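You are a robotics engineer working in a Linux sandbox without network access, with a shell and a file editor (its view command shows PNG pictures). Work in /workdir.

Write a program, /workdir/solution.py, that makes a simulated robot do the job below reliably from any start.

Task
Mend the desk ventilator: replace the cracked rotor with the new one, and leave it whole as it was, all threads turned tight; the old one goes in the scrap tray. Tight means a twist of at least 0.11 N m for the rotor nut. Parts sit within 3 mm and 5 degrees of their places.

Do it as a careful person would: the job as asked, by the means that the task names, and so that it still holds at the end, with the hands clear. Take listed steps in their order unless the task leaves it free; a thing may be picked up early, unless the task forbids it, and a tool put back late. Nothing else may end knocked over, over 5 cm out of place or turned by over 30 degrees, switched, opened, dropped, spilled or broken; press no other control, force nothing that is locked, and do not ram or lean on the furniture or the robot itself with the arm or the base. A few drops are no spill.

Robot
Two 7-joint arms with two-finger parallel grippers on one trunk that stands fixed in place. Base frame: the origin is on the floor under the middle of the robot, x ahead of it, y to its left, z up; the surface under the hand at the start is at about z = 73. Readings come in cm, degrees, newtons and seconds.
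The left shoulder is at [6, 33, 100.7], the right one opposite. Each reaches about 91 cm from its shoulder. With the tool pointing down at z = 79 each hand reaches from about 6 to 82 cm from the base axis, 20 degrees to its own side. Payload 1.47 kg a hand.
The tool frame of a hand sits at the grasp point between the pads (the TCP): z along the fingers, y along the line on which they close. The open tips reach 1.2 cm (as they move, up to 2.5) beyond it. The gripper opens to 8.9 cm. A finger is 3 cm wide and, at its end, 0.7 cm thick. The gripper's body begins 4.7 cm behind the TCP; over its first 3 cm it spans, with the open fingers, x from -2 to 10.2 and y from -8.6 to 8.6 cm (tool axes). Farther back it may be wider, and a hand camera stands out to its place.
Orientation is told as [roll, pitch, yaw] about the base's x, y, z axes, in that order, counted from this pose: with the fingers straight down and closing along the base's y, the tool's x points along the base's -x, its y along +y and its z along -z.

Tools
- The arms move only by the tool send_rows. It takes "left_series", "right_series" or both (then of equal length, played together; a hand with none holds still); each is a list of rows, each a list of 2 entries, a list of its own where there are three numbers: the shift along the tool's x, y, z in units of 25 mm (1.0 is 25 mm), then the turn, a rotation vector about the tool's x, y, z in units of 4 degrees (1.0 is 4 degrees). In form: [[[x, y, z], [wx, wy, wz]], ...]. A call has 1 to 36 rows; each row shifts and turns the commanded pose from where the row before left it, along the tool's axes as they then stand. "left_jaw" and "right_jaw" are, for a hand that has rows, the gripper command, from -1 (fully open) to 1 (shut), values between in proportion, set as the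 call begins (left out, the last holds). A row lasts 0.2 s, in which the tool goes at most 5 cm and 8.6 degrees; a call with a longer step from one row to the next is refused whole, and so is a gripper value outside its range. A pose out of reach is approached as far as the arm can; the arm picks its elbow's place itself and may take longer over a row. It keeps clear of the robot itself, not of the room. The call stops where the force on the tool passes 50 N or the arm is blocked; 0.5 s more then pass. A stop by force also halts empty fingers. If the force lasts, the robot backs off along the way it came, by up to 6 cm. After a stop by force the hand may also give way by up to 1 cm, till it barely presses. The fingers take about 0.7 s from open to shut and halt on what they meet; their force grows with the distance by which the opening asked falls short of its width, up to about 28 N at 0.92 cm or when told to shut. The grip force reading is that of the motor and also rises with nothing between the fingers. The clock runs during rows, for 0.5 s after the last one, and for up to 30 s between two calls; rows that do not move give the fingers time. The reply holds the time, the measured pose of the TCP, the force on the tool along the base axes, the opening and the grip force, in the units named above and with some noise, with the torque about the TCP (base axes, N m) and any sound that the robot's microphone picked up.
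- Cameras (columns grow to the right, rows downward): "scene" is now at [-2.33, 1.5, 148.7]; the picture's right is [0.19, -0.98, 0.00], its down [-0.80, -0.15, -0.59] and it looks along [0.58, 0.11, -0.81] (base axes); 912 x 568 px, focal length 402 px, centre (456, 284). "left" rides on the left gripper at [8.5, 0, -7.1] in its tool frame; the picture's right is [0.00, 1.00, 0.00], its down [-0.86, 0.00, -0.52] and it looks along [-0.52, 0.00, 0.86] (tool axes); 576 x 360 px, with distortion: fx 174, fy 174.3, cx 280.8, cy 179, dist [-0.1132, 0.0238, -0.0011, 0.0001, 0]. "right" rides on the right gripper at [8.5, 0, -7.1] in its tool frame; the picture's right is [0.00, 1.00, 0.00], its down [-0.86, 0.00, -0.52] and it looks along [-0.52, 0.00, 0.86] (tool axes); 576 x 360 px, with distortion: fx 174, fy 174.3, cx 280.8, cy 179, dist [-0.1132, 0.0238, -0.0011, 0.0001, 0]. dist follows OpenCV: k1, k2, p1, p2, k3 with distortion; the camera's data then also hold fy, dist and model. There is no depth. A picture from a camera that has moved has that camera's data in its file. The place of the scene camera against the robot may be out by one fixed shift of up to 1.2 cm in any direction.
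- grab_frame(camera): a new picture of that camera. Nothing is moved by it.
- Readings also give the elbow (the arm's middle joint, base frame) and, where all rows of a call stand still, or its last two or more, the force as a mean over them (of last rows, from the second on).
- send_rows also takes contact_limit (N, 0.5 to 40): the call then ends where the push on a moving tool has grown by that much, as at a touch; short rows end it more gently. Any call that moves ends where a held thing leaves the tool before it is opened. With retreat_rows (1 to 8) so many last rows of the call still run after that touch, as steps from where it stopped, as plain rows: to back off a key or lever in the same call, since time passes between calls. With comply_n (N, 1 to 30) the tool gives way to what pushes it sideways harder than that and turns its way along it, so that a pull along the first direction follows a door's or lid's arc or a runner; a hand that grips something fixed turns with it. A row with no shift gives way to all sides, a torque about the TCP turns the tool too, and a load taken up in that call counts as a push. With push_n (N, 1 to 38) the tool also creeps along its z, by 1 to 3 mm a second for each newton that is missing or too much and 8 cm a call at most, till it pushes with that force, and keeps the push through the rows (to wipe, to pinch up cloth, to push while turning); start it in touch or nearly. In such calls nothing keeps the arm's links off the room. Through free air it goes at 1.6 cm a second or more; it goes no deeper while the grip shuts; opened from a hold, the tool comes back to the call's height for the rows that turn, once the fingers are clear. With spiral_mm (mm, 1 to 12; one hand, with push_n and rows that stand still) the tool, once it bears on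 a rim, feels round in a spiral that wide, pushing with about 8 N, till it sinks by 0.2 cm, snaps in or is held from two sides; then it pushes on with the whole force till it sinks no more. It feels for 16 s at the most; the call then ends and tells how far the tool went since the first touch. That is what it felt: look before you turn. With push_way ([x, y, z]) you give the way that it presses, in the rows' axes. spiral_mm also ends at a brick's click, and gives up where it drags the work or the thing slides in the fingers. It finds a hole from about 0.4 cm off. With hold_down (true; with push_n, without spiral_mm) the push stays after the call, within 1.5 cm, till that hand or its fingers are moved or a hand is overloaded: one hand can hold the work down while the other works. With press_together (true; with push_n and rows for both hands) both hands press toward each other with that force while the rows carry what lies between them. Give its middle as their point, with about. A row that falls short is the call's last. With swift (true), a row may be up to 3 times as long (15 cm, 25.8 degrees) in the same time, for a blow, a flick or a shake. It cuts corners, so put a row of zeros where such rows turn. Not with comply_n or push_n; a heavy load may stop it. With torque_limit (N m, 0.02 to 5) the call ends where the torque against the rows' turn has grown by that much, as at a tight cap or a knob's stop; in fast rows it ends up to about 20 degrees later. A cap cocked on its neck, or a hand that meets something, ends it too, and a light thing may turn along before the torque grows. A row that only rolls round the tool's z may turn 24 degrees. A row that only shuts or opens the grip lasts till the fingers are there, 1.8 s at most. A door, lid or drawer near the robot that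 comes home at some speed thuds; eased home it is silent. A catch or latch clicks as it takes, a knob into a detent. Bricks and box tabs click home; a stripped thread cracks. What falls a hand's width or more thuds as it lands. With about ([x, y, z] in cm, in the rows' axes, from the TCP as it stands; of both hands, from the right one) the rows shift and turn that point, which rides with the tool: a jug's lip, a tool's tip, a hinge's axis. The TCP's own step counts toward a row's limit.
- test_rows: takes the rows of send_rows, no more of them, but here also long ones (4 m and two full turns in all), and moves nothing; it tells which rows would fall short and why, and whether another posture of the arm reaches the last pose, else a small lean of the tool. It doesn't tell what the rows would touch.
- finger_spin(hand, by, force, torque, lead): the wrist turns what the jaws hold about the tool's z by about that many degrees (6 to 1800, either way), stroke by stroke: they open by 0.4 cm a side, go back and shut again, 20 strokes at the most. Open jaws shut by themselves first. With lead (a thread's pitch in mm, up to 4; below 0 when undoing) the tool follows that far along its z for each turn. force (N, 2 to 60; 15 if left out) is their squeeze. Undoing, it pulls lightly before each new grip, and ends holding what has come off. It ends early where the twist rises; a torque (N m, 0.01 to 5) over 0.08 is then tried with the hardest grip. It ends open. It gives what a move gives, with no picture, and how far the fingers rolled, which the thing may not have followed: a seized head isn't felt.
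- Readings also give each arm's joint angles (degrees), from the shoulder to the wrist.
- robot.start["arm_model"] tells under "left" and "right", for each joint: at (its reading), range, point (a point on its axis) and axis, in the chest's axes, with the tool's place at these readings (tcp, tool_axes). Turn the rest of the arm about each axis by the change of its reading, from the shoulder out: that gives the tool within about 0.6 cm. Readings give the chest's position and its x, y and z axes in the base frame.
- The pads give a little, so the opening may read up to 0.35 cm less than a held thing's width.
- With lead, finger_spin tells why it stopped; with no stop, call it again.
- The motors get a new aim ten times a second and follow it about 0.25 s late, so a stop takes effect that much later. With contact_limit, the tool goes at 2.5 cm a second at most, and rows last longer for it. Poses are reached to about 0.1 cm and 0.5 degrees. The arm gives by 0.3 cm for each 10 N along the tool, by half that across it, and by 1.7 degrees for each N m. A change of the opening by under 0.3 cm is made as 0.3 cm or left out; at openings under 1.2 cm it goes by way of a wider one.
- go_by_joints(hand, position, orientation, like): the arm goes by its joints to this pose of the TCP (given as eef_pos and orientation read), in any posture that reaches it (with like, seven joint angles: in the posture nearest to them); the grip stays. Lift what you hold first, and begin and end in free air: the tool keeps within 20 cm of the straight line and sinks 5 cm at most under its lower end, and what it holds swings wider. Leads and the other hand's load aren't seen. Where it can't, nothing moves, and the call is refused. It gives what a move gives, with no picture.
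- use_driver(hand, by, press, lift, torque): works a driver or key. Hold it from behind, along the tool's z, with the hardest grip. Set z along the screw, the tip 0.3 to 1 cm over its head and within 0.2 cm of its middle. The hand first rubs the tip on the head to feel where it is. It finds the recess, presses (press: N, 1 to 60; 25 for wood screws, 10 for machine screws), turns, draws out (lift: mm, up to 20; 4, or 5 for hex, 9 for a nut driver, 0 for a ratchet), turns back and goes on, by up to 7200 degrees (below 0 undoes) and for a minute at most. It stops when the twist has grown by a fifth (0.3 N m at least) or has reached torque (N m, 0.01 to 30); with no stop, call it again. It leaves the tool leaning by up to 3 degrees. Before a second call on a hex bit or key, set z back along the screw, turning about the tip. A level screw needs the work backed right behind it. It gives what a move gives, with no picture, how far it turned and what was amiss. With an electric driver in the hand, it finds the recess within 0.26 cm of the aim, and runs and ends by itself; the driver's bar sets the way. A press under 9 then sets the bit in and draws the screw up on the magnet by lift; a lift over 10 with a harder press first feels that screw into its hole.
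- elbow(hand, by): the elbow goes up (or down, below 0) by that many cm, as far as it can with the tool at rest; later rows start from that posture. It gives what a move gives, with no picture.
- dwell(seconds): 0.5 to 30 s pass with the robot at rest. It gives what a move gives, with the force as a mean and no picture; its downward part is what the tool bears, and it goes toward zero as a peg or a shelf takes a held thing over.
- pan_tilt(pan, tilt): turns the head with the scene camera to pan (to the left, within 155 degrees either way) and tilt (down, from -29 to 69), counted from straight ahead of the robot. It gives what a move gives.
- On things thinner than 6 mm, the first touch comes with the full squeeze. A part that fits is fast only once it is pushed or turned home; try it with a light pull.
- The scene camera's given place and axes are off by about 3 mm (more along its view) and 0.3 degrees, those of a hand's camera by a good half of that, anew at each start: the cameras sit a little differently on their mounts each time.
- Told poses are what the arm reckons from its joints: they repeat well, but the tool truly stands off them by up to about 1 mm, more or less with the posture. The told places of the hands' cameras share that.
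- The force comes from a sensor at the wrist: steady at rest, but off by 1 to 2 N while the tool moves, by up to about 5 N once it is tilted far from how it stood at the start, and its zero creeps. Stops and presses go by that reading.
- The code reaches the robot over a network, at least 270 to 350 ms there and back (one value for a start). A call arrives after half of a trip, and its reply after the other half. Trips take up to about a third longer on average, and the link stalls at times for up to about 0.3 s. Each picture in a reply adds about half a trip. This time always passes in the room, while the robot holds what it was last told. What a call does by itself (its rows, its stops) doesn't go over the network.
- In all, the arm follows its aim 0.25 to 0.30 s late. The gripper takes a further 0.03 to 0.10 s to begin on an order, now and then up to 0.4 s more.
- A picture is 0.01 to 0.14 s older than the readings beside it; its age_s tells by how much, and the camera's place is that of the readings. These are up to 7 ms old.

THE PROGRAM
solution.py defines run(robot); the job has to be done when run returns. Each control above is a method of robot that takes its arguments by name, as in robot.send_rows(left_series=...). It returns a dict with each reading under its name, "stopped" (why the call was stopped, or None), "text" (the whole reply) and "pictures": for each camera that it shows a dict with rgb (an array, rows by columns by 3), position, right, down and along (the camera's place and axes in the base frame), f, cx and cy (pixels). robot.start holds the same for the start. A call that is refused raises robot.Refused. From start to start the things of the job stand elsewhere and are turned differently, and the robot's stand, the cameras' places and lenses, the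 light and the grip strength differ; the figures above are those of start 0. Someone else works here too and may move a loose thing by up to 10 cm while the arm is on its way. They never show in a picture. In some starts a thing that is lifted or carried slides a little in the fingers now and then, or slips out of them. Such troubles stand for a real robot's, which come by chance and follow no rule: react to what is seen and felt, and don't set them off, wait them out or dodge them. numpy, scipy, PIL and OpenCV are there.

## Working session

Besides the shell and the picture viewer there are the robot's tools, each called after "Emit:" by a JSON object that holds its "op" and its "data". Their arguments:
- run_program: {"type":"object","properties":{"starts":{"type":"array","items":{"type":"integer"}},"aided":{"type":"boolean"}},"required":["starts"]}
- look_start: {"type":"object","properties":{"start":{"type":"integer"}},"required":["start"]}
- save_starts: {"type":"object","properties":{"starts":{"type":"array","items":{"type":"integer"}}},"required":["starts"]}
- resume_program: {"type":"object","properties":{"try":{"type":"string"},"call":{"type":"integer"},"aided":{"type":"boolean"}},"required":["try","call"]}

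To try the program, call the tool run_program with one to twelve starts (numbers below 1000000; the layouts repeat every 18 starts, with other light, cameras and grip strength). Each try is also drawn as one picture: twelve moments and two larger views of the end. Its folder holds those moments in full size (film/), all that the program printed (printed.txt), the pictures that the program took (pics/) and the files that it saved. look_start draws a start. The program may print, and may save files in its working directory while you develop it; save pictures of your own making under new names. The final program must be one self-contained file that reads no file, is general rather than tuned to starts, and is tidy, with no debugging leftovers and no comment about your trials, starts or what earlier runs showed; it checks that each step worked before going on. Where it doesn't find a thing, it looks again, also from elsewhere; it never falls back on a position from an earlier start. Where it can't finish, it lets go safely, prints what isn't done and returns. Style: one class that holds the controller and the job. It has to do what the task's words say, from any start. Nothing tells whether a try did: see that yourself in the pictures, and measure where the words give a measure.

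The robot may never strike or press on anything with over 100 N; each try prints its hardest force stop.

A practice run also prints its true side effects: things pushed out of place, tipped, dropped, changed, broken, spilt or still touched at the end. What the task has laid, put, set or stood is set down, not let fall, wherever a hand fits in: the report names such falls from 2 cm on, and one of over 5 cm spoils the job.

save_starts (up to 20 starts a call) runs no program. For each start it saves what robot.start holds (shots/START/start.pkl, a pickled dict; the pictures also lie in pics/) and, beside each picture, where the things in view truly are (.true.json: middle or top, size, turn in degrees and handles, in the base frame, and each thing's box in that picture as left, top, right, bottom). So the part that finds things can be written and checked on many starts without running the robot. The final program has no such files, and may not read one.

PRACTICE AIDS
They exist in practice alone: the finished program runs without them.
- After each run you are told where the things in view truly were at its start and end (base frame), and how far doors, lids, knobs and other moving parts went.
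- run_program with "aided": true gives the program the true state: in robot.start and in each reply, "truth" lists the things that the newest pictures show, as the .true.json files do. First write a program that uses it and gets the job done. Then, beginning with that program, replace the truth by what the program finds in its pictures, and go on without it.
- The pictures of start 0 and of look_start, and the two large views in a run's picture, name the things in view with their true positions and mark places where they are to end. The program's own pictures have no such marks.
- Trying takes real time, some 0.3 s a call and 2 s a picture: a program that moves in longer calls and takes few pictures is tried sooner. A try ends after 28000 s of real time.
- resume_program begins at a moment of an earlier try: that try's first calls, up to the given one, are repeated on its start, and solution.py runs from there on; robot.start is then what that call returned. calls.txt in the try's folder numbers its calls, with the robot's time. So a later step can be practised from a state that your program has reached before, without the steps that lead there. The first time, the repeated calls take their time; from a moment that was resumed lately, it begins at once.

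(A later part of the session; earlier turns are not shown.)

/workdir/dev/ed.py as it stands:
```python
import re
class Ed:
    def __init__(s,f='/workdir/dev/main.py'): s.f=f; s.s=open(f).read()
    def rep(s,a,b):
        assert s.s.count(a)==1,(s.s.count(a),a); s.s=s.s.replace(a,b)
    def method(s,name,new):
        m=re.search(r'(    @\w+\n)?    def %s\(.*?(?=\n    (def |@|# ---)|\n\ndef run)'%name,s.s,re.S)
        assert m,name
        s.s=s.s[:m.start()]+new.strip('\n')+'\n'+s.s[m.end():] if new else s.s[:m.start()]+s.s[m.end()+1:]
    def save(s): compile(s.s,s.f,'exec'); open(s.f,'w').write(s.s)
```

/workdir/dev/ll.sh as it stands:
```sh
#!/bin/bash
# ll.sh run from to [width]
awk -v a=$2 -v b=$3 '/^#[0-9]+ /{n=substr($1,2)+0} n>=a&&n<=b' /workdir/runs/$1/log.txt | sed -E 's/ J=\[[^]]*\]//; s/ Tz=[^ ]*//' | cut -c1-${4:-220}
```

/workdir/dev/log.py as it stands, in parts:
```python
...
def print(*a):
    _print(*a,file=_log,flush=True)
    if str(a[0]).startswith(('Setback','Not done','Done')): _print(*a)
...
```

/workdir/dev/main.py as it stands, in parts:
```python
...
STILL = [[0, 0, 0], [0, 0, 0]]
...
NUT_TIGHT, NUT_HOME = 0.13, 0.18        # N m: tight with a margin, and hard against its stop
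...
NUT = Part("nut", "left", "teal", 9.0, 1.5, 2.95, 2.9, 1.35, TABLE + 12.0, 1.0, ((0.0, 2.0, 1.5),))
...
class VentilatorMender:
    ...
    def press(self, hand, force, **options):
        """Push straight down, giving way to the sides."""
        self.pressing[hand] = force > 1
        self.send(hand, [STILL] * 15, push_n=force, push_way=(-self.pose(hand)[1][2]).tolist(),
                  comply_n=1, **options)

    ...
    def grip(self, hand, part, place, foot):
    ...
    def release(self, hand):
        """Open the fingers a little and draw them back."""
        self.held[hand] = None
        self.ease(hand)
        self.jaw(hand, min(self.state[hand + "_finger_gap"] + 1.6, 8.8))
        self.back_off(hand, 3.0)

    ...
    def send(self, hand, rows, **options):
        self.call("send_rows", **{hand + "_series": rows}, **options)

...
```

```bash
cd /workdir && head -14 runs/059_start1/printed.txt; python - <<'EOF'
import re,glob,numpy as np
for f in sorted(glob.glob('/workdir/runs/0[3-5]*/log.txt')):
    L=[l for l in open(f) if 'tighten_nut l' in l]
    if len(L)>1:
        T=[float(re.search(r'Tz=(\S+)',l)[1]) for l in L]; T=np.array(T[1:])-T[0]
        if len(T)>6 or T[-1]<0.18 or len(T)<3: print(f.split('/')[-2],np.round(T*100).astype(int).tolist())
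EOF
```

```text
start yaw -89.9 F [1.5, -0.3, -0.1] T 0.02 z 87.87 nut 22.0 fan -89.0 [58.9, -1.9, 80.1]  
pressed yaw -89.8 F [-6.6, 6.5, 17.0] T 0.04 z 87.86 nut 22.0 fan -89.0 [58.9, -1.9, 80.1]  
0 yaw -92.9 F [-7.2, 6.7, 18.3] T 0.09 z 87.84 nut 19.0 fan -89.0 [58.9, -1.9, 80.1]  
1 yaw -95.9 F [-6.6, 6.7, 16.9] T 0.1 z 87.83 nut 16.0 fan -89.0 [58.9, -1.9, 80.1]  
2 yaw -98.9 F [-6.9, 6.7, 18.0] T 0.14 z 87.82 nut 13.0 fan -89.0 [58.9, -1.9, 80.1]  
3 yaw -102.2 F [-6.8, 6.7, 18.0] T 0.13 z 87.79 nut 10.0 fan -89.0 [58.9, -1.9, 80.1]  
4 yaw -105.4 F [-7.0, 6.8, 18.1] T 0.15 z 87.78 nut 7.0 fan -89.0 [59.0, -2.0, 80.1]  
5 yaw -108.3 F [-6.3, 6.3, 17.6] T 0.17 z 87.77 nut 4.0 fan -89.0 [59.0, -2.0, 80.1]  
6 yaw -111.6 F [-7.1, 6.1, 17.4] T 0.28 z 87.75 nut 3.0 fan -89.0 [59.0, -2.0, 80.1]  
7 yaw -114.9 F [-7.1, 5.8, 19.0] T 0.22 z 87.69 nut 3.0 fan -90.0 [59.0, -2.0, 80.1]  
8 yaw -117.9 F [-6.4, 5.8, 19.1] T 0.24 z 87.64 nut 3.0 fan -90.0 [59.0, -2.0, 80.1]  
0 yaw -115.8 F [-6.1, 5.5, 17.3] T -0.15 z 87.62 nut 5.0 fan -90.0 [59.0, -2.0, 80.1]  
-1 yaw -112.9 F [-6.1, 5.2, 17.7] T -0.13 z 87.61 nut 7.0 fan -90.0 [59.0, -2.0, 80.1]  
-2 yaw -109.3 F [-5.1, 4.1, 17.0] T -0.11 z 87.6 nut 10.0 fan -89.0 [59.0, -2.0, 80.1]  
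032_start14 [9, 12, 15, 9, 17, 16, 23]
033_start34 [8, 5, 10, 13, 10, 15, 18]
037_start2 [7, 10, 12, 11, 17, 3, 10, 14, 8, 36]
053_start30 [7, 13, 16, 17, 13, 15, 36]
053_start31 [10, 4, 9, 9, 10, 12, 13, 30]
053_start36 [7, 3, 8, 10, 14, 15, 10, 2, 12, 24]
055_start46 [5, 6, 10, 11, 0, 8, 25]
055_start509 [10, 11, 11, 13, 9, 11, 12, 31]
058_start1 [11, 11, 2, -4, 9, 9, 11, -1, 7, 12, 0, 7, 3, 1, 2, -3, 0, 11, 14, 15, 15, 23]
058_start12 [12, 14, 17, 13, 13, 17, 25]
058_start8 [1, 2, 1, 2, 2, 1, 1, 1, 1, 0, 0, 1, -1, -1, 1, 0, 0, 7, 9, 13, 16, 16, 12, 21]
058_start9 [9, 11, 13, 14, 17, 10, 15, 23]
```

```bash
cd /workdir/dev && python - <<'EOF'
from ed import Ed
e=Ed()
e.method('tighten_nut','''
    def tighten_nut(self):
        """Turn in small steps and read the twist at rest, bearing down so that the ventilator stays put."""
        self.send("left", [STILL] * 4)
        zero = self.state["left_wrist_torque"][2]
        self.grip("left", NUT, self.centre, NUT.seat)
        self.yaw["left"] = None
        self.press("left", 16)
        tight_steps = 0
        for _ in range(16):
            self.send("left", [[[0, 0, 0], [0, 0, 0.4]]] * 2 + [STILL] * 3, push_n=16)
            twist = self.state["left_wrist_torque"][2] - zero
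            tight_steps += twist >= NUT_TIGHT
            if twist >= NUT_HOME or tight_steps == 6:
                self.release("left")
                return
        raise RuntimeError("the nut is not tight yet")
''')
e.rep('NUT_TIGHT, NUT_HOME = 0.13, 0.18 ','NUT_TIGHT, NUT_HOME = 0.13, 0.21 ')
e.save()
EOF
cd ..; grep -n "forearm" runs/058_start17/log.txt | cut -c1-60; n=$(grep "forearm" runs/058_start17/log.txt | head -1 | sed 's/^#\([0-9]*\).*/\1/'); awk -v a=$((n-9)) -v b=$((n+4)) '/^#[0-9]+ /{n=substr($1,2)+0} n>=a&&n<=b' runs/058_start17/log.txt | sed -E 's/fit_new_rotor>pick_up>make_ready>//; s/ Tz=\S+//' | cut -c1-270
```

```text
327:#298 823.0 fit_new_rotor>pick_up>make_ready>find_loose>f
328:Setback in 'fit the new rotor': stopped in row 3 (left h
#289 806.9 fetch>park>set_down l  p=[39.91,24.52,79.53] o=[0.0,14.7,-90.1] F=[0.6,0.0,0.0] gap=3.32 J=[20,0,0,149,-23,38,129] E=31 inhand [-0.76,-0.11,3.55] tilt 179 
#290 809.7 fetch>park>set_down>touch l  p=[39.98,24.46,77.99] o=[0.0,14.7,-90.1] F=[0.6,0.0,0.6] gap=3.32 J=[20,3,0,149,-24,36,130] E=31 inhand [-0.78,-0.08,3.51] tilt 180 ['TOUCH']
#291 811.0 fetch>park>set_down>release>jaw l  p=[39.98,24.46,77.99] o=[0.0,14.7,-90.1] F=[0.5,0.0,0.3] gap=4.96 J=[20,3,0,149,-24,36,130] E=31 
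#292 812.7 fetch>park>set_down>release>back_off l  p=[39.97,23.66,80.87] o=[0.1,14.7,-90.1] F=[0.3,0.1,0.2] gap=4.96 J=[21,-1,1,148,-21,41,128] E=31 
#293 PIC 43 scene find_loose>find_loose>look_around>scene
      CHANGED new rotor [44.8, 21.0, 100.6] -55.0 -> [39.8, 24.0, 74.4] -100.0 180
#294 816.1 find_loose>find_loose>examine>look_down>travel>rise>shift l  p=[39.95,23.66,95.04] o=[0.1,14.7,-90.1] F=[0.9,-0.2,0.0] gap=4.93 J=[22,-17,2,137,-14,66,120] E=34 
#295 818.2 find_loose>find_loose>examine>look_down>travel l  p=[35.63,19.18,95.05] o=[-0.2,0.0,-120.0] F=[0.4,0.4,-0.2] gap=4.96 J=[30,-27,-4,145,-2,62,87] E=38 
#296 819.6 find_loose>find_loose>examine>look_down>jaw l  p=[35.62,19.14,95.02] o=[-0.2,0.0,-120.0] F=[0.4,0.1,0.2] gap=6.04 J=[30,-27,-4,145,-2,62,87] E=38 
#297 PIC 44 left find_loose>find_loose>examine>look_down
#298 823.0 find_loose>find_loose>examine>look_down>travel l  p=[35.9,20.18,94.75] o=[-0.6,0.3,-125.9] F=[0.3,-0.1,0.1] gap=6.04 J=[26,-27,-2,146,-2,62,79] E=37 ['the left forearm leant on something,up to 85 N','hardest press of base,trunk or arm so far: 84 N','stopped i
Setback in 'fit the new rotor': stopped in row 3 (left hand): the arm was blocked (forearm on something outside); the commanded pose is now the measured one
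#299 824.3 let_go>withdraw>release>jaw l  p=[35.9,20.18,94.75] o=[-0.6,0.3,-125.9] F=[0.4,0.0,0.1] gap=7.63 J=[26,-27,-2,146,-2,62,79] E=37 ['hardest press of base,trunk or arm so far: 84 N']
#300 825.7 let_go>withdraw>release>back_off l  p=[35.87,20.19,97.72] o=[-0.6,0.3,-125.9] F=[0.3,-0.1,0.5] gap=7.63 J=[26,-29,-2,142,-2,67,79] E=37 ['hardest press of base,trunk or arm so far: 84 N']
#301 827.3 let_go>rest>swing l  p=[44.06,22.0,103.99] o=[-0.3,0.1,-89.8] F=[0.3,0.1,-0.2] gap=7.63 J=[17,-16,-1,121,0,75,107] E=34 ['hardest press of base,trunk or arm so far: 84 N']
#302 830.6 fit_new_rotor>survey>measure>travel l  p=[58.74,-2.2,97.18] o=[0.3,-0.1,-90.0] F=[1.1,-0.2,0.0] gap=7.63 J=[29,34,7,70,-4,76,126] E=23 ['hardest press of base,trunk or arm so far: 84 N']
```

```bash
cd /workdir; dev/ll.sh 058_start7 370 600 400 | grep "Setback\|FIND\|CLIP\|LIE\|>grip l\|grip>jaw.*gap=[0-3]\|take>\|set_down\|park>travel" | sed -E 's/fit_clip>pick_up>make_ready>//' | grep -v "CLIP \[55.2" | cut -c1-190 | head -60
```

```text
      CLIP [59.1, 18.3, 74.0] 180
Setback-drop left clip call 370 from r=12.8 b=142 z=22.0 -> r=11.2 b=115 z=1.0 tilt 180
Setback in 'fit the left clip': the left clip is not in the fingers
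      FIND left clip left 285 -45 [59.4  17.81] 73.0 [0 0 1] true ([59.1, 18.3, 74.0], 180)
#386 1157.6 fetch>grip l  p=[59.13,18.72,76.18] o=[0.0,-44.8,-74.9] F=[-0.3,0.0,-0.3] gap=5.28 E=30 
#387 1159.0 fetch>grip>jaw l  p=[59.13,18.76,76.21] o=[0.1,-44.8,-74.9] F=[-0.2,-0.1,0.1] gap=3.23 E=30 
#388 1160.7 fetch>take>shift l  p=[59.12,18.78,76.94] o=[0.0,-44.8,-74.9] F=[-0.5,-0.2,-0.3] gap=3.23 E=30 
#389 1163.5 fetch>take>rise l  p=[55.83,26.24,80.96] o=[0.0,-44.8,-74.9] F=[-0.2,-0.2,-0.2] gap=3.23 E=32 inhand [1.19,0.05,1.86] tilt 180 
#390 1166.0 fetch>take>rise>shift l  p=[55.83,26.3,95.07] o=[0.1,-44.8,-74.9] F=[-0.3,-0.3,-0.1] gap=3.23 E=34 inhand [1.17,-0.07,1.89] tilt 180 
      CLIP [43.7, 23.2, 102.2] 135
#393 1171.2 fetch>park>travel l  p=[42.89,14.0,96.95] o=[0.1,0.1,-90.2] F=[-0.8,0.3,-0.4] gap=3.23 E=32 inhand [1.2,0.0,1.85] tilt 135 
#394 1173.3 fetch>park>set_down l  p=[43.01,14.02,84.26] o=[0.1,0.1,-90.1] F=[-0.1,-0.1,-0.3] gap=3.23 E=30 inhand [1.18,-0.02,1.86] tilt 135 
#395 1176.8 fetch>park>set_down l  p=[42.97,14.05,78.3] o=[0.1,0.1,-90.2] F=[-0.4,-0.1,-0.1] gap=3.23 E=29 inhand [1.25,0.02,1.8] tilt 135 
#396 1180.1 fetch>park>set_down>touch l  p=[43.0,14.03,76.28] o=[0.1,0.1,-90.1] F=[-0.2,0.1,-0.1] gap=3.23 E=29 inhand [1.27,-0.01,1.88] tilt 135 ['TOUCH']
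#397 1181.4 fetch>park>set_down>release>jaw l  p=[42.99,14.03,76.27] o=[0.1,0.1,-90.2] F=[-0.3,0.0,-0.1] gap=4.8 E=29 
#398 1182.8 fetch>park>set_down>release>back_off l  p=[42.96,14.04,79.3] o=[0.1,0.0,-90.1] F=[-0.5,-0.4,-0.1] gap=4.8 E=29 
      CLIP [43.0, 14.1, 74.3] 110
      LIE left clip [42.92 14.12] [ 0.    0.95 -0.31] true ([43.0, 14.1, 74.3], 110, -64.0)
      FIND left clip left 270 0 [42.92 14.12] 73.0 [ 0.   1.  -0.3] true ([43.0, 14.1, 74.3], 110)
#413 1216.9 move_tumbled>grip l  p=[42.92,14.12,75.91] o=[-0.1,0.0,-90.2] F=[-0.5,-0.3,-0.2] gap=5.18 E=29 
#414 1218.8 move_tumbled>grip>jaw l  p=[42.94,14.11,75.93] o=[-0.1,0.0,-90.2] F=[-0.5,-0.2,-0.2] gap=3.23 E=29 
#415 1221.7 move_tumbled>take>rise>shift l  p=[42.93,14.15,95.05] o=[0.0,-0.1,-90.2] F=[-0.3,-0.3,-0.4] gap=3.23 E=32 inhand [-0.05,-0.03,1.65] tilt 110 
      CLIP [44.0, 22.0, 102.3] 109
#419 1230.4 move_tumbled>park>travel l  p=[44.58,-17.98,97.06] o=[0.4,0.2,-120.0] F=[-0.2,-0.5,0.2] gap=3.17 E=18 inhand [-0.01,0.02,1.56] tilt 110 
#420 1232.3 move_tumbled>park>set_down l  p=[44.36,-18.01,87.12] o=[0.2,0.3,-120.0] F=[-0.3,-0.2,-0.2] gap=0.0 E=18 inhand [13.24,4.79,13.21] tilt 0 ['heard: thud','stopped in row 5 (left ha
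Setback in 'fit the left clip': the left clip is not in the fingers
      CLIP [35.6, -33.6, 74.0] 180
      FIND left clip right -255 -15 [ 35.68 -33.54] 73.0 [0 0 1] true ([35.6, -33.6, 74.0], 180)
#439 1275.2 fetch>grip>jaw r  p=[35.98,-34.5,76.19] o=[-0.3,-14.8,104.9] F=[-0.5,-0.8,0.7] gap=3.26 E=-34 
#440 1276.9 fetch>take>shift r  p=[36.0,-34.48,76.99] o=[-0.3,-14.8,104.9] F=[-0.3,-0.5,0.2] gap=3.26 E=-34 
#441 1278.3 fetch>take>rise r  p=[35.94,-34.51,82.98] o=[-0.3,-14.7,104.9] F=[-0.6,-0.9,0.7] gap=3.26 E=-35 inhand [-0.36,0.01,2.35] tilt 180 
#442 1280.0 fetch>take>rise r  p=[42.94,-34.46,86.93] o=[-0.2,-14.8,104.9] F=[-0.6,-0.7,0.5] gap=3.26 E=-34 inhand [-0.41,-0.01,2.31] tilt 180 
#443 1281.8 fetch>take>rise>shift r  p=[42.97,-34.49,94.99] o=[-0.2,-14.8,104.9] F=[-0.2,-0.8,0.5] gap=3.26 E=-35 inhand [-0.36,0.04,2.26] tilt 180 
      CLIP [43.9, -41.6, 101.7] 165
#446 1289.8 fetch>park>travel r  p=[43.17,12.48,97.21] o=[-0.2,0.1,105.2] F=[-0.4,-0.5,0.4] gap=3.26 E=-22 inhand [-0.33,-0.01,2.31] tilt 165 ['right hand out of reach,approached as far as t
#447 1290.9 fetch>park>set_down r  p=[43.17,12.43,97.13] o=[-0.2,0.1,105.2] F=[-0.7,-0.3,0.4] gap=3.26 E=-22 inhand [-0.38,-0.02,2.33] tilt 165 ['right hand out of reach,approached as far as
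#448 1292.0 fetch>park>set_down r  p=[43.06,12.49,97.02] o=[-0.2,0.1,105.2] F=[-0.4,-0.3,0.6] gap=3.26 E=-22 inhand [-0.32,-0.02,2.32] tilt 165 ['right hand out of reach,approached as far as
#449 1293.8 fetch>park>set_down>touch r  p=[43.15,12.47,95.06] o=[-0.2,0.1,105.1] F=[-0.5,-0.4,0.8] gap=3.26 E=-22 inhand [-0.34,-0.03,2.36] tilt 165 ['right hand out of reach,approached as 
Setback in 'fit the left clip': nothing was felt under the hand
#452 1305.6 let_go>park>travel r  p=[43.14,12.5,97.37] o=[-0.2,0.1,105.2] F=[-0.6,-0.8,0.5] gap=3.26 E=-22 inhand [-0.3,-0.03,2.27] tilt 165 ['right hand out of reach,approached as far as th
#453 1306.6 let_go>park>set_down r  p=[43.14,12.48,97.35] o=[-0.2,0.1,105.2] F=[-0.5,-0.7,0.7] gap=3.26 E=-22 inhand [-0.32,-0.04,2.35] tilt 165 ['right hand out of reach,approached as far a
#454 1307.7 let_go>park>set_down r  p=[43.14,12.48,97.35] o=[-0.2,0.1,105.2] F=[-0.2,-0.6,0.4] gap=3.26 E=-22 inhand [-0.32,-0.04,2.35] tilt 165 ['right hand out of reach,approached as far a
#455 1317.5 let_go>park>set_down>touch r  p=[43.16,12.46,76.58] o=[-0.1,0.1,105.2] F=[-0.2,-0.2,0.6] gap=3.26 E=-18 inhand [-0.35,-0.03,2.28] tilt 165 ['TOUCH']
#456 1318.7 let_go>park>set_down>release>jaw r  p=[43.16,12.46,76.58] o=[-0.1,0.1,105.2] F=[-0.1,-0.1,0.7] gap=4.83 E=-18 
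#457 1320.1 let_go>park>set_down>release>back_off r  p=[43.13,12.43,79.5] o=[-0.1,0.1,105.2] F=[-0.3,-0.7,0.7] gap=4.83 E=-19 
      CLIP [43.3, 12.6, 74.0] 180
      LIE left clip [43.25 12.65] [ 0.  0. -1.] true ([43.3, 12.6, 74.0], 180, -102.0)
      FIND left clip left 270 0 [43.25 12.65] 73.0 [ 0.  0. -1.] true ([43.3, 12.6, 74.0], 180)
#476 1366.7 move_tumbled>grip l  p=[43.29,12.67,75.95] o=[-0.3,-0.3,-90.0] F=[-0.5,-0.1,-0.1] gap=5.28 E=28 
#477 1368.2 move_tumbled>grip>jaw l  p=[43.27,12.68,75.94] o=[-0.2,-0.3,-90.0] F=[-0.4,-0.2,-0.2] gap=3.2 E=28 
#478 1371.1 move_tumbled>take>rise>shift l  p=[43.21,12.69,95.04] o=[-0.2,-0.3,-90.0] F=[-0.4,-0.2,-0.1] gap=3.14 E=32 inhand [0.01,-0.01,-0.26] tilt 180 
      CLIP [44.0, 21.9, 104.3] 180
#481 1379.0 move_tumbled>park>travel l  p=[44.44,-18.05,97.13] o=[0.1,0.0,-120.3] F=[-0.6,-0.7,-0.2] gap=3.14 E=18 inhand [-0.06,-0.01,-0.27] tilt 180 
#482 1381.2 move_tumbled>park>set_down l  p=[44.49,-17.94,83.74] o=[0.0,0.0,-120.3] F=[-0.4,0.0,-0.4] gap=3.14 E=17 inhand [0.04,-0.01,-0.26] tilt 180 
#483 1384.5 move_tumbled>park>set_down l  p=[44.5,-17.94,77.83] o=[0.0,0.0,-120.3] F=[-0.3,0.2,-0.5] gap=3.14 E=16 inhand [-0.05,0.03,-0.27] tilt 180 
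#484 1388.2 move_tumbled>park>set_down>touch l  p=[44.48,-17.96,75.44] o=[0.0,0.0,-120.3] F=[-0.3,0.0,0.1] gap=3.14 E=16 inhand [-0.02,0.04,-0.26] tilt 180 ['TOUCH']
#485 1389.4 move_tumbled>park>set_down>release>jaw l  p=[44.47,-17.96,75.44] o=[0.0,0.0,-120.3] F=[-0.4,0.1,-0.2] gap=4.74 E=16 
#486 1391.7 move_tumbled>park>set_down>release>back_off l  p=[44.48,-17.9,78.25] o=[0.0,0.0,-120.3] F=[-0.3,0.0,-0.2] gap=4.74 E=16 
      CLIP [44.7, -18.6, 74.0] 180
      LIE left clip [ 44.61 -18.66] [ 0.  0. -1.] true ([44.7, -18.6, 74.0], 180, -135.0)
```

```bash
cd /workdir && ls && ls dev && sed -n 1,400p dev/main.py
```

```text
dev
log.txt
pics
runs
shots
solution.py
start0
aid.py
base.py
bench.py
chart.py
drop1.py
drop2.py
drop3.py
e1.py
e10.py
e11.py
e12.py
e13.py
e14.py
e15.py
e16.py
e17.py
e18.py
e19.py
e2.py
e20.py
e21.py
e22.py
e23.py
e24.py
e25.py
e26.py
e3.py
e4.py
e5.py
e6.py
e7.py
e8.py
e9.py
ed.py
f.sh
fumble.py
kin.py
last.sh
ll.sh
log.py
main.py
main_v1.py
main_v2.py
main_v3.py
main_v4.py
main_v5.py
main_v6.py
mkres.py
mont.py
mp.py
pk.py
rep.py
slips.py
t1.py
t10.py
t11.py
t12.py
t13.py
t14.py
t15.py
t16.py
t17.py
t18.py
t19.py
t2.py
t20.py
t21.py
t22.py
t23.py
t24.py
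t25.py
t3.py
t4.py
t5.py
t6.py
t7.py
t8.py
t9.py
"""Mend the desk ventilator: swap its cracked rotor for the new one.

Lengths are in cm and angles in degrees; places are in the robot's base frame.
A tool's yaw is the bearing from its camera to its fingers.
"""
from collections import namedtuple
from functools import partial

import cv2
import numpy as np
from scipy import ndimage
from scipy.optimize import least_squares
from scipy.spatial.transform import Rotation

TABLE = 73.0
CARRY = TABLE + 22.0        # tool height at which a held part clears the ventilator
SIDE = {"left": 1, "right": -1}
OTHER = {"left": "right", "right": "left"}
SHOULDER = {"left": (6.0, 33.0), "right": (6.0, -33.0)}
REST = {"left": (44.0, 22.0, TABLE + 31.0), "right": (44.0, -42.0, TABLE + 31.0)}
YAW = {"left": 270, "right": -270}      # with the camera on the hand's own side
PARKING = {"left": (-21, 6), "right": (-19, -27), "guard": (-24, -12)}      # from the ventilator
WORKSPACE = (50.0, -5.0), 50.0, 0.5     # middle, half width and cell of the table's chart
FINGERTIP = 2.5             # how far nearly shut fingers reach beyond the tool point
CAMERA_ASIDE = 8.5          # of a hand's camera from the tool's axis
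STANDOFF = 8.3              # height of the tool over what its camera measures
ENTRY = 10.0                # how far a leaning tool comes and goes along its axis
LEANS = 0, 15, 25, 35, -15, -25, -35, -45
TIP_LEANS = -25, 50         # of the tool, where it takes and where it leaves a tumbled part
HANDOVER = np.array([46.0, -10.0, TABLE + 35.0])
UP, DOWN = (0, 0, 1), (0, 0, -1)
STILL = [[0, 0, 0], [0, 0, 0]]
TRIES = 8

# Corners of a hand in its tool's axes: fingertips, knuckles, body and camera.
HAND = np.array([(x, side * y, z) for side in (1, -1) for x, y, z in (
    (1.5, 3.5, 2.3), (-1.5, 3.5, 2.3), (0, 7, -4.5), (2, 5, -4.7), (-2, 5, -4.7), (3.7, 4.5, -12),
    (-3.7, 4.5, -12), (-6, 2, -7.5), (-6, 2, -11.5), (9, 2, -5.8), (10.2, 2, -8))])
# Heights over the table, and the ventilator's radius at each.
OUTLINE = (2.0, 2.5, 7.5, 11.5, 14.5, 17.5, 19.0), (7.2, 5.0, 5.0, 10.1, 10.1, 2.0, -2.0)
RIM_HEIGHT, RIM_RADIUS = TABLE + 13.1, 10.1
PEG_RADIUS, LUG_RADIUS = 10.8, 2.0
RING_RADIUS, RING_SAG = 9.0, 11         # of the guard, and how far it droops when held by its ring
KNOB_TOP = TABLE + 17.4
TRAY_FLOOR, TRAY_RIM, TRAY_WIDTH = TABLE + 0.4, TABLE + 2.8, 18.0
HEAVY = 5.5                 # N: more than any part weighs, and less than the ventilator
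NUT_PITCH = 1.0             # mm
NUT_TIGHT, NUT_HOME = 0.13, 0.21        # N m: tight with a margin, and hard against its stop

# area: what shows of its colour from above; width, play: the finger gap that holds it;
# grip, mark: heights of the tool point and of the sighted feature over its foot;
# seat: height of its foot when fitted; lead: how far it sinks into its seat;
# shape: the (bottom, top, radius) of each drum of a part small enough to tumble;
# tilt: the angle from upright at which it then lies on its side;
# lean: of the tool that holds it while it stands level.
Part = namedtuple("Part", "name hand colour area radius width grip mark seat lead shape tilt play lean",
                  defaults=((), 90, 0.45, 0))
CLIPS = {hand: Part(f"{hand} clip", hand, "red", 9.5, 1.65, 2.2, 3.15, 0.75, TABLE + 13.1, 1.2,
                    ((0.0, 0.25, 1.65), (0.25, 1.4, 0.9), (1.4, 2.1, 1.15)), 108) for hand in SIDE}
NUT = Part("nut", "left", "teal", 9.0, 1.5, 2.95, 2.9, 1.35, TABLE + 12.0, 1.0, ((0.0, 2.0, 1.5),))
GUARD = Part("guard", "left", "teal", 15.5, 9.6, 4.1, 6.05, 4.35, TABLE + 12.5, 0.6)
GUARD_RING = GUARD._replace(width=1.5, grip=6.25)
OLD_ROTOR = Part("old rotor", "left", "brown", 95.0, 7.8, 3.35, 4.2, 2.8, TABLE + 9.2, 3.8)
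NEW_ROTOR = OLD_ROTOR._replace(name="new rotor", colour="blue")
LOOKALIKE = {"left clip": CLIPS["right"], "right clip": CLIPS["left"], "nut": GUARD}

# How a loose part is reached, where it lies, how high its foot is and where its top points.
Find = namedtuple("Find", "hand yaw lean place foot top", defaults=(TABLE, UP))


class VentilatorMender:
    """Finds the parts in the pictures, moves the arms and does the job."""

    def __init__(self, robot):
        self.robot = robot
        self.state = robot.start
        self.yaw = dict.fromkeys(SIDE)          # unwrapped; None while the posture is unknown
        self.aim = dict.fromkeys(SIDE)          # the axes each tool is meant to have
        self.held = dict.fromkeys(SIDE)
        self.pressing = dict.fromkeys(SIDE, False)
        self.camera_shift = {hand: np.zeros(3) for hand in SIDE}
        self.peg_shift = {hand: np.zeros(2) for hand in SIDE}
        self.head = None
        self.view = None                        # the picture of the latest measurement
        self.chart = None                       # how much bare table lies round each spot
        self.centre = None                      # the ventilator's axis
        self.bearing = None                     # from its axis to its left peg
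        self.places = {}                        # where parts were last known to be
        self.slipped = set()                    # names of parts that have left the fingers unasked
        self.misses = []                        # the poses of the tools at each setback

    # ---------------------------------------------------------------- the job

    def run(self):
        steps = [
            ("find the ventilator", self.find_ventilator),
            ("take the left clip off", partial(self.take_clip_off, "left")),
            ("take the right clip off", partial(self.take_clip_off, "right")),
            ("take the guard off", self.take_guard_off),
            ("unscrew the nut", self.unscrew_nut),
            ("put the old rotor in the scrap tray", self.scrap_old_rotor),
            ("fit the new rotor", self.fit_new_rotor),
            ("screw the nut on tight", self.fit_nut),
            ("fit the guard", self.fit_guard),
            ("fit the left clip", partial(self.fit_clip, "left")),
            ("fit the right clip", partial(self.fit_clip, "right")),
        ]
        while steps and self.attempt(*steps[0]):
            steps.pop(0)
        self.let_go()
        print("Not done: " + "; ".join(name for name, _ in steps) if steps else "Done.")

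    def attempt(self, name, step):
        """Run a step; after a setback, free the hands and begin it again."""
        for _ in range(TRIES):
            try:
                step()
                return True
            except (RuntimeError, self.robot.Refused) as trouble:
                print(f"Setback in '{name}': {trouble}")
                self.misses += map(self.pose, SIDE)
                self.let_go()
        return False

    def let_go(self):
        """Set down what is carried, release what is not, and draw both hands back."""
        for hand in sorted(SIDE, key=lambda hand: self.held[hand] is not None):
            unload = [self.park, self.rest, self.park] if self.held[hand] else []
            for action in unload + [self.withdraw, self.rest]:
                try:
                    action(hand)
                except (RuntimeError, self.robot.Refused) as trouble:
                    print(f"Setback in clearing the {hand} hand: {trouble}")

    def find_ventilator(self):
        for hand in SIDE:
            self.swing(hand, YAW[hand])
        for picture in self.look_around():
            self.centre = self.see_part(picture, WORKSPACE[0], GUARD, GUARD.seat, within=32.0)
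            if self.centre is not None:
                break
        else:
            raise RuntimeError("the ventilator is not in sight")
        self.rest("right")
        self.survey()
        self.calibrate("left", self.centre, RIM_HEIGHT, self.see_rim)
        self.rest("left")
        clip = CLIPS["right"]
        see_clip = partial(self.see_part, part=clip, foot=clip.seat, within=2.5)
        self.calibrate("right", self.peg("right"), clip.seat + 2.8, see_clip)   # high, to see it against the table
        self.rest("right")

    def take_clip_off(self, hand):
        clip = CLIPS[hand]
        self.survey()
        self.rest("left")
        self.hold_ventilator(OTHER[hand])
        place = self.sight(hand, clip, self.peg(hand), clip.seat, YAW[hand], within=1.5)
        if place is not None:
            if clip.name not in self.places:
                self.peg_shift[hand] += place - self.peg(hand)
            self.grip(hand, clip, place, clip.seat)
            self.take(hand, clip, guided=2.5)
        self.rest(OTHER[hand])
        self.put_aside(clip)

    def take_guard_off(self):
        self.survey()
        place = self.sight("left", GUARD, self.centre, GUARD.seat, YAW["left"], within=1.5)
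        if place is not None:
            self.grip("left", GUARD, place, GUARD.seat)
            self.take("left", GUARD, guided=1.5)
        self.put_aside(GUARD)

    def unscrew_nut(self):
        self.survey()
        if self.on_shaft(NUT):
            fell_back = NUT.name in self.slipped
            self.grip("left", NUT, self.centre, NUT.seat + 0.3 * fell_back)
            if fell_back:       # it jams on the thread's first turn unless it is run on a little
                self.call("finger_spin", hand="left", by=360, lead=NUT_PITCH, force=20, torque=0.07)
            self.spin(-1, "come off", force=25)
            self.take("left", NUT, guided=1.0)
        self.put_aside(NUT)

    def scrap_old_rotor(self):
        self.survey()
        on_shaft = OLD_ROTOR.name not in self.places or self.on_shaft(OLD_ROTOR)
        tray, holds_rotor = self.find_tray()
        if holds_rotor:
            return
        place, foot = (self.centre, OLD_ROTOR.seat) if on_shaft else (self.make_ready(OLD_ROTOR), TABLE)
        lean = self.lean_for(tray)
        rotor = self.with_lean(OLD_ROTOR, lean)
        self.travel("left", place, self.toward_shoulder("left", place), lean)
        self.grip("left", rotor, place, foot)
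        self.take("left", rotor, guided=4.5)
        way = tray - self.centre
        clear = self.centre + way * min(1.0, 21.0 / np.linalg.norm(way))
        self.travel("left", clear, self.toward_shoulder("left", tray), lean)
        self.set_down("left", tray, TRAY_FLOOR)
        if not self.look_into_tray(tray)[1]:
            raise RuntimeError("the old rotor does not lie in the tray")

    def fit_new_rotor(self):
        self.survey()
        self.pick_up(NEW_ROTOR)
        self.insert(NEW_ROTOR, self.centre, NEW_ROTOR.seat + 1.0, spiral=4)
        self.release("left")
        self.survey()
        if not self.on_shaft(NEW_ROTOR):
            raise RuntimeError("the new rotor is not on the shaft")

    def fit_nut(self):
        self.survey()
        if self.on_shaft(NUT):
            self.grip("left", NUT, self.centre, NUT.seat + 0.3)
        else:
            if NUT.name in self.slipped:
                self.make_ready(NUT)
                self.survey()
                if not self.on_shaft(NEW_ROTOR):
                    self.fit_new_rotor()
            self.pick_up(NUT)
            self.insert(NUT, self.centre, NUT.seat + 0.8, spiral=3)
        self.spin(1, "twist", force=20, torque=0.07)
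        self.release("left")
        self.survey()
        if not self.on_shaft(NUT):
            raise RuntimeError("the nut is not on the shaft")
        self.tighten_nut()

    def tighten_nut(self):
        """Turn in small steps and read the twist at rest, bearing down so that the ventilator stays put."""
        self.send("left", [STILL] * 4)
        zero = self.state["left_wrist_torque"][2]
        self.grip("left", NUT, self.centre, NUT.seat)
        self.yaw["left"] = None
        self.press("left", 16)
        tight_steps = 0
        for _ in range(16):
            self.send("left", [[[0, 0, 0], [0, 0, 0.4]]] * 2 + [STILL] * 3, push_n=16)
            twist = self.state["left_wrist_torque"][2] - zero
            tight_steps += twist >= NUT_TIGHT
            if twist >= NUT_HOME or tight_steps == 6:
                self.release("left")
                return
        raise RuntimeError("the nut is not tight yet")

    def fit_guard(self):
        self.survey()
        self.pick_up(GUARD)
        self.insert(GUARD, self.centre, GUARD.seat + 0.3, spiral=3)
        self.release("left")
        self.survey()
        if self.sight("left", GUARD, self.centre, GUARD.seat, YAW["left"], within=0.4) is None:
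            raise RuntimeError("the guard sits askew")

    def fit_clip(self, hand):
        clip = CLIPS[hand]
        self.survey()
        self.rest("left")
        if np.linalg.norm(self.places[clip.name] - self.peg(hand)) < 5.0:
            self.take_clip_off(hand)
        self.pick_up(clip)
        self.travel(hand, self.peg(hand), YAW[hand])
        self.hold_ventilator(OTHER[hand])
        self.insert(clip, self.peg(hand), clip.seat + 0.9, spiral=5)
        for force in (20, 29, 38):
            if "snap" not in self.state["text"]:
                self.press(hand, force)
        if "snap" not in self.state["text"]:
            raise RuntimeError("the clip did not snap home")
        self.release(hand)
        self.rest(OTHER[hand])
        if self.sight(hand, clip, self.peg(hand), clip.seat, YAW[hand], within=1.0) is None:
            raise RuntimeError("the clip is not on its peg")
        self.rest(hand)

    # ---------------------------------------------------------------- handling

    def hold_ventilator(self, hand):
        """Press on the guard's knob with shut fingers, leaning away from the other hand."""
        self.rise(hand)
        self.jaw(hand, 0)
        axes = self.axes(225 * SIDE[hand], 25, 125 * SIDE[hand])
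        point = np.append(self.centre, KNOB_TOP) - FINGERTIP * axes[:, 2]
        self.move(hand, point + [0, 0, 6], axes)
        self.move(hand, point + [0, 0, 1.5], axes)
        self.touch(hand, point[2] - 0.8)
        self.press(hand, 30, hold_down=True)

    def press(self, hand, force, **options):
        """Push straight down, giving way to the sides."""
        self.pressing[hand] = force > 1
        self.send(hand, [STILL] * 15, push_n=force, push_way=(-self.pose(hand)[1][2]).tolist(),
                  comply_n=1, **options)

    def ease(self, hand):
        if self.pressing[hand]:
            self.press(hand, 1)

    def grip(self, hand, part, place, foot):
        point = np.append(place, foot + part.grip)
        self.jaw(hand, part.width + part.play + 1.55)
        self.settle(hand, point - 2.5 * self.aim[hand][:, 2])
        self.move(hand, point, step=0.5, contact_limit=6)
        if self.state["stopped"]:
            if np.linalg.norm(self.pose(hand)[0] - point) > 1.3:
                raise RuntimeError(f"the fingers met something beside the {part.name}")
            self.back_off(hand, 0.25)
            for gap in np.arange(part.width + part.play + 0.3, part.width - part.play - 0.7, -0.5):
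                self.jaw(hand, gap)     # by steps, since the fingers lengthen as they shut
            self.check_grip(hand, part)
        self.jaw(hand, 0)
        self.check_grip(hand, part)

    def check_grip(self, hand, part):
        self.places[part.name] = self.pose(hand)[0][:2]
        if abs(self.state[hand + "_finger_gap"] - part.width) > part.play:
            self.held[hand] = None
            self.slipped.add(part.name)
            raise RuntimeError(f"the {part.name} is not in the fingers")

    def take(self, hand, part, guided=0.0):
        """Lift a gripped part, slowly as far as its seat guides it; once free, it counts as carried."""
        if guided:
            self.held[hand] = None
            self.shift(hand, guided, step=max(0.2, guided / 12))
            if self.state[hand + "_force"][2] < -HEAVY:
                self.shift(hand, -guided, step=0.15)
                raise RuntimeError(f"the {part.name} holds fast to the ventilator")
        self.check_grip(hand, part)
        self.held[hand] = part
        self.rise(hand)

    def pick_up(self, part):
        self.grip(part.hand, part, self.make_ready(part), TABLE)
        self.take(part.hand, part)

    def put_aside(self, part):
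        """Park a part just taken off. Of those that have fallen, a small one may stay where it stands."""
        if not self.held[part.hand]:
            (self.make_ready if part.shape else self.pick_up)(part)
        self.park(part.hand)
        self.rest("right")

    def park(self, hand):
        part = self.held[hand]
        if part:
            self.rise(hand)
            place = self.free_place(hand, part, room=max(part.radius + 2.5, 6.0))
            self.travel(hand, place, *self.stance(part, place, [hand], [part.lean])[1:])
            self.set_down(hand, place, TABLE)

    def set_down(self, hand, place, floor):
        part = self.held[hand]
        height = floor + part.grip
        self.move(hand, (*place, height + 8.0))
        self.move(hand, (*place, height + 2.0), step=0.5, contact_limit=6)
        if not self.state["stopped"]:
            self.touch(hand, height - 2.0)
        if self.pose(hand)[0][2] > height + 1.5:
            raise RuntimeError(f"something is in the way of the {part.name}")
        self.release(hand)

    def insert(self, part, place, entered, spiral):
        """Lower a held part onto its seat and feel for the way in until its foot is below `entered`."""
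        hand = part.hand
        self.travel(hand, place, YAW[hand])
        self.settle(hand, (*place, part.seat + part.lead + part.grip + 1.2))
        self.touch(hand, part.seat + part.grip - 1.0)
        for feels_left in (2, 1, 0):
            if self.pose(hand)[0][2] - part.grip < entered:
                break
            if not feels_left:
                self.take(hand, part, guided=0.8)
                raise RuntimeError(f"the {part.name} does not go onto its seat")
            self.pressing[hand] = True
            self.send(hand, [STILL] * 5, push_n=5, spiral_mm=spiral)
            self.ease(hand)
        self.held[hand] = None

    def spin(self, way, sign, **options):
        """Turn the nut on (way 1) or off (way -1) until the reply holds `sign`."""
        self.ease("left")
        self.yaw["left"] = None
        for _ in range(5):
            self.call("finger_spin", hand="left", by=1800 * way, lead=NUT_PITCH * way, **options)
            if sign in (self.state["stopped"] or ""):
                return
        raise RuntimeError("the nut does not run along its thread")

    def release(self, hand):
        """Open the fingers a little and draw them back."""
        self.held[hand] = None
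        self.ease(hand)
        self.jaw(hand, min(self.state[hand + "_finger_gap"] + 1.6, 8.8))
        self.back_off(hand, 3.0)
```

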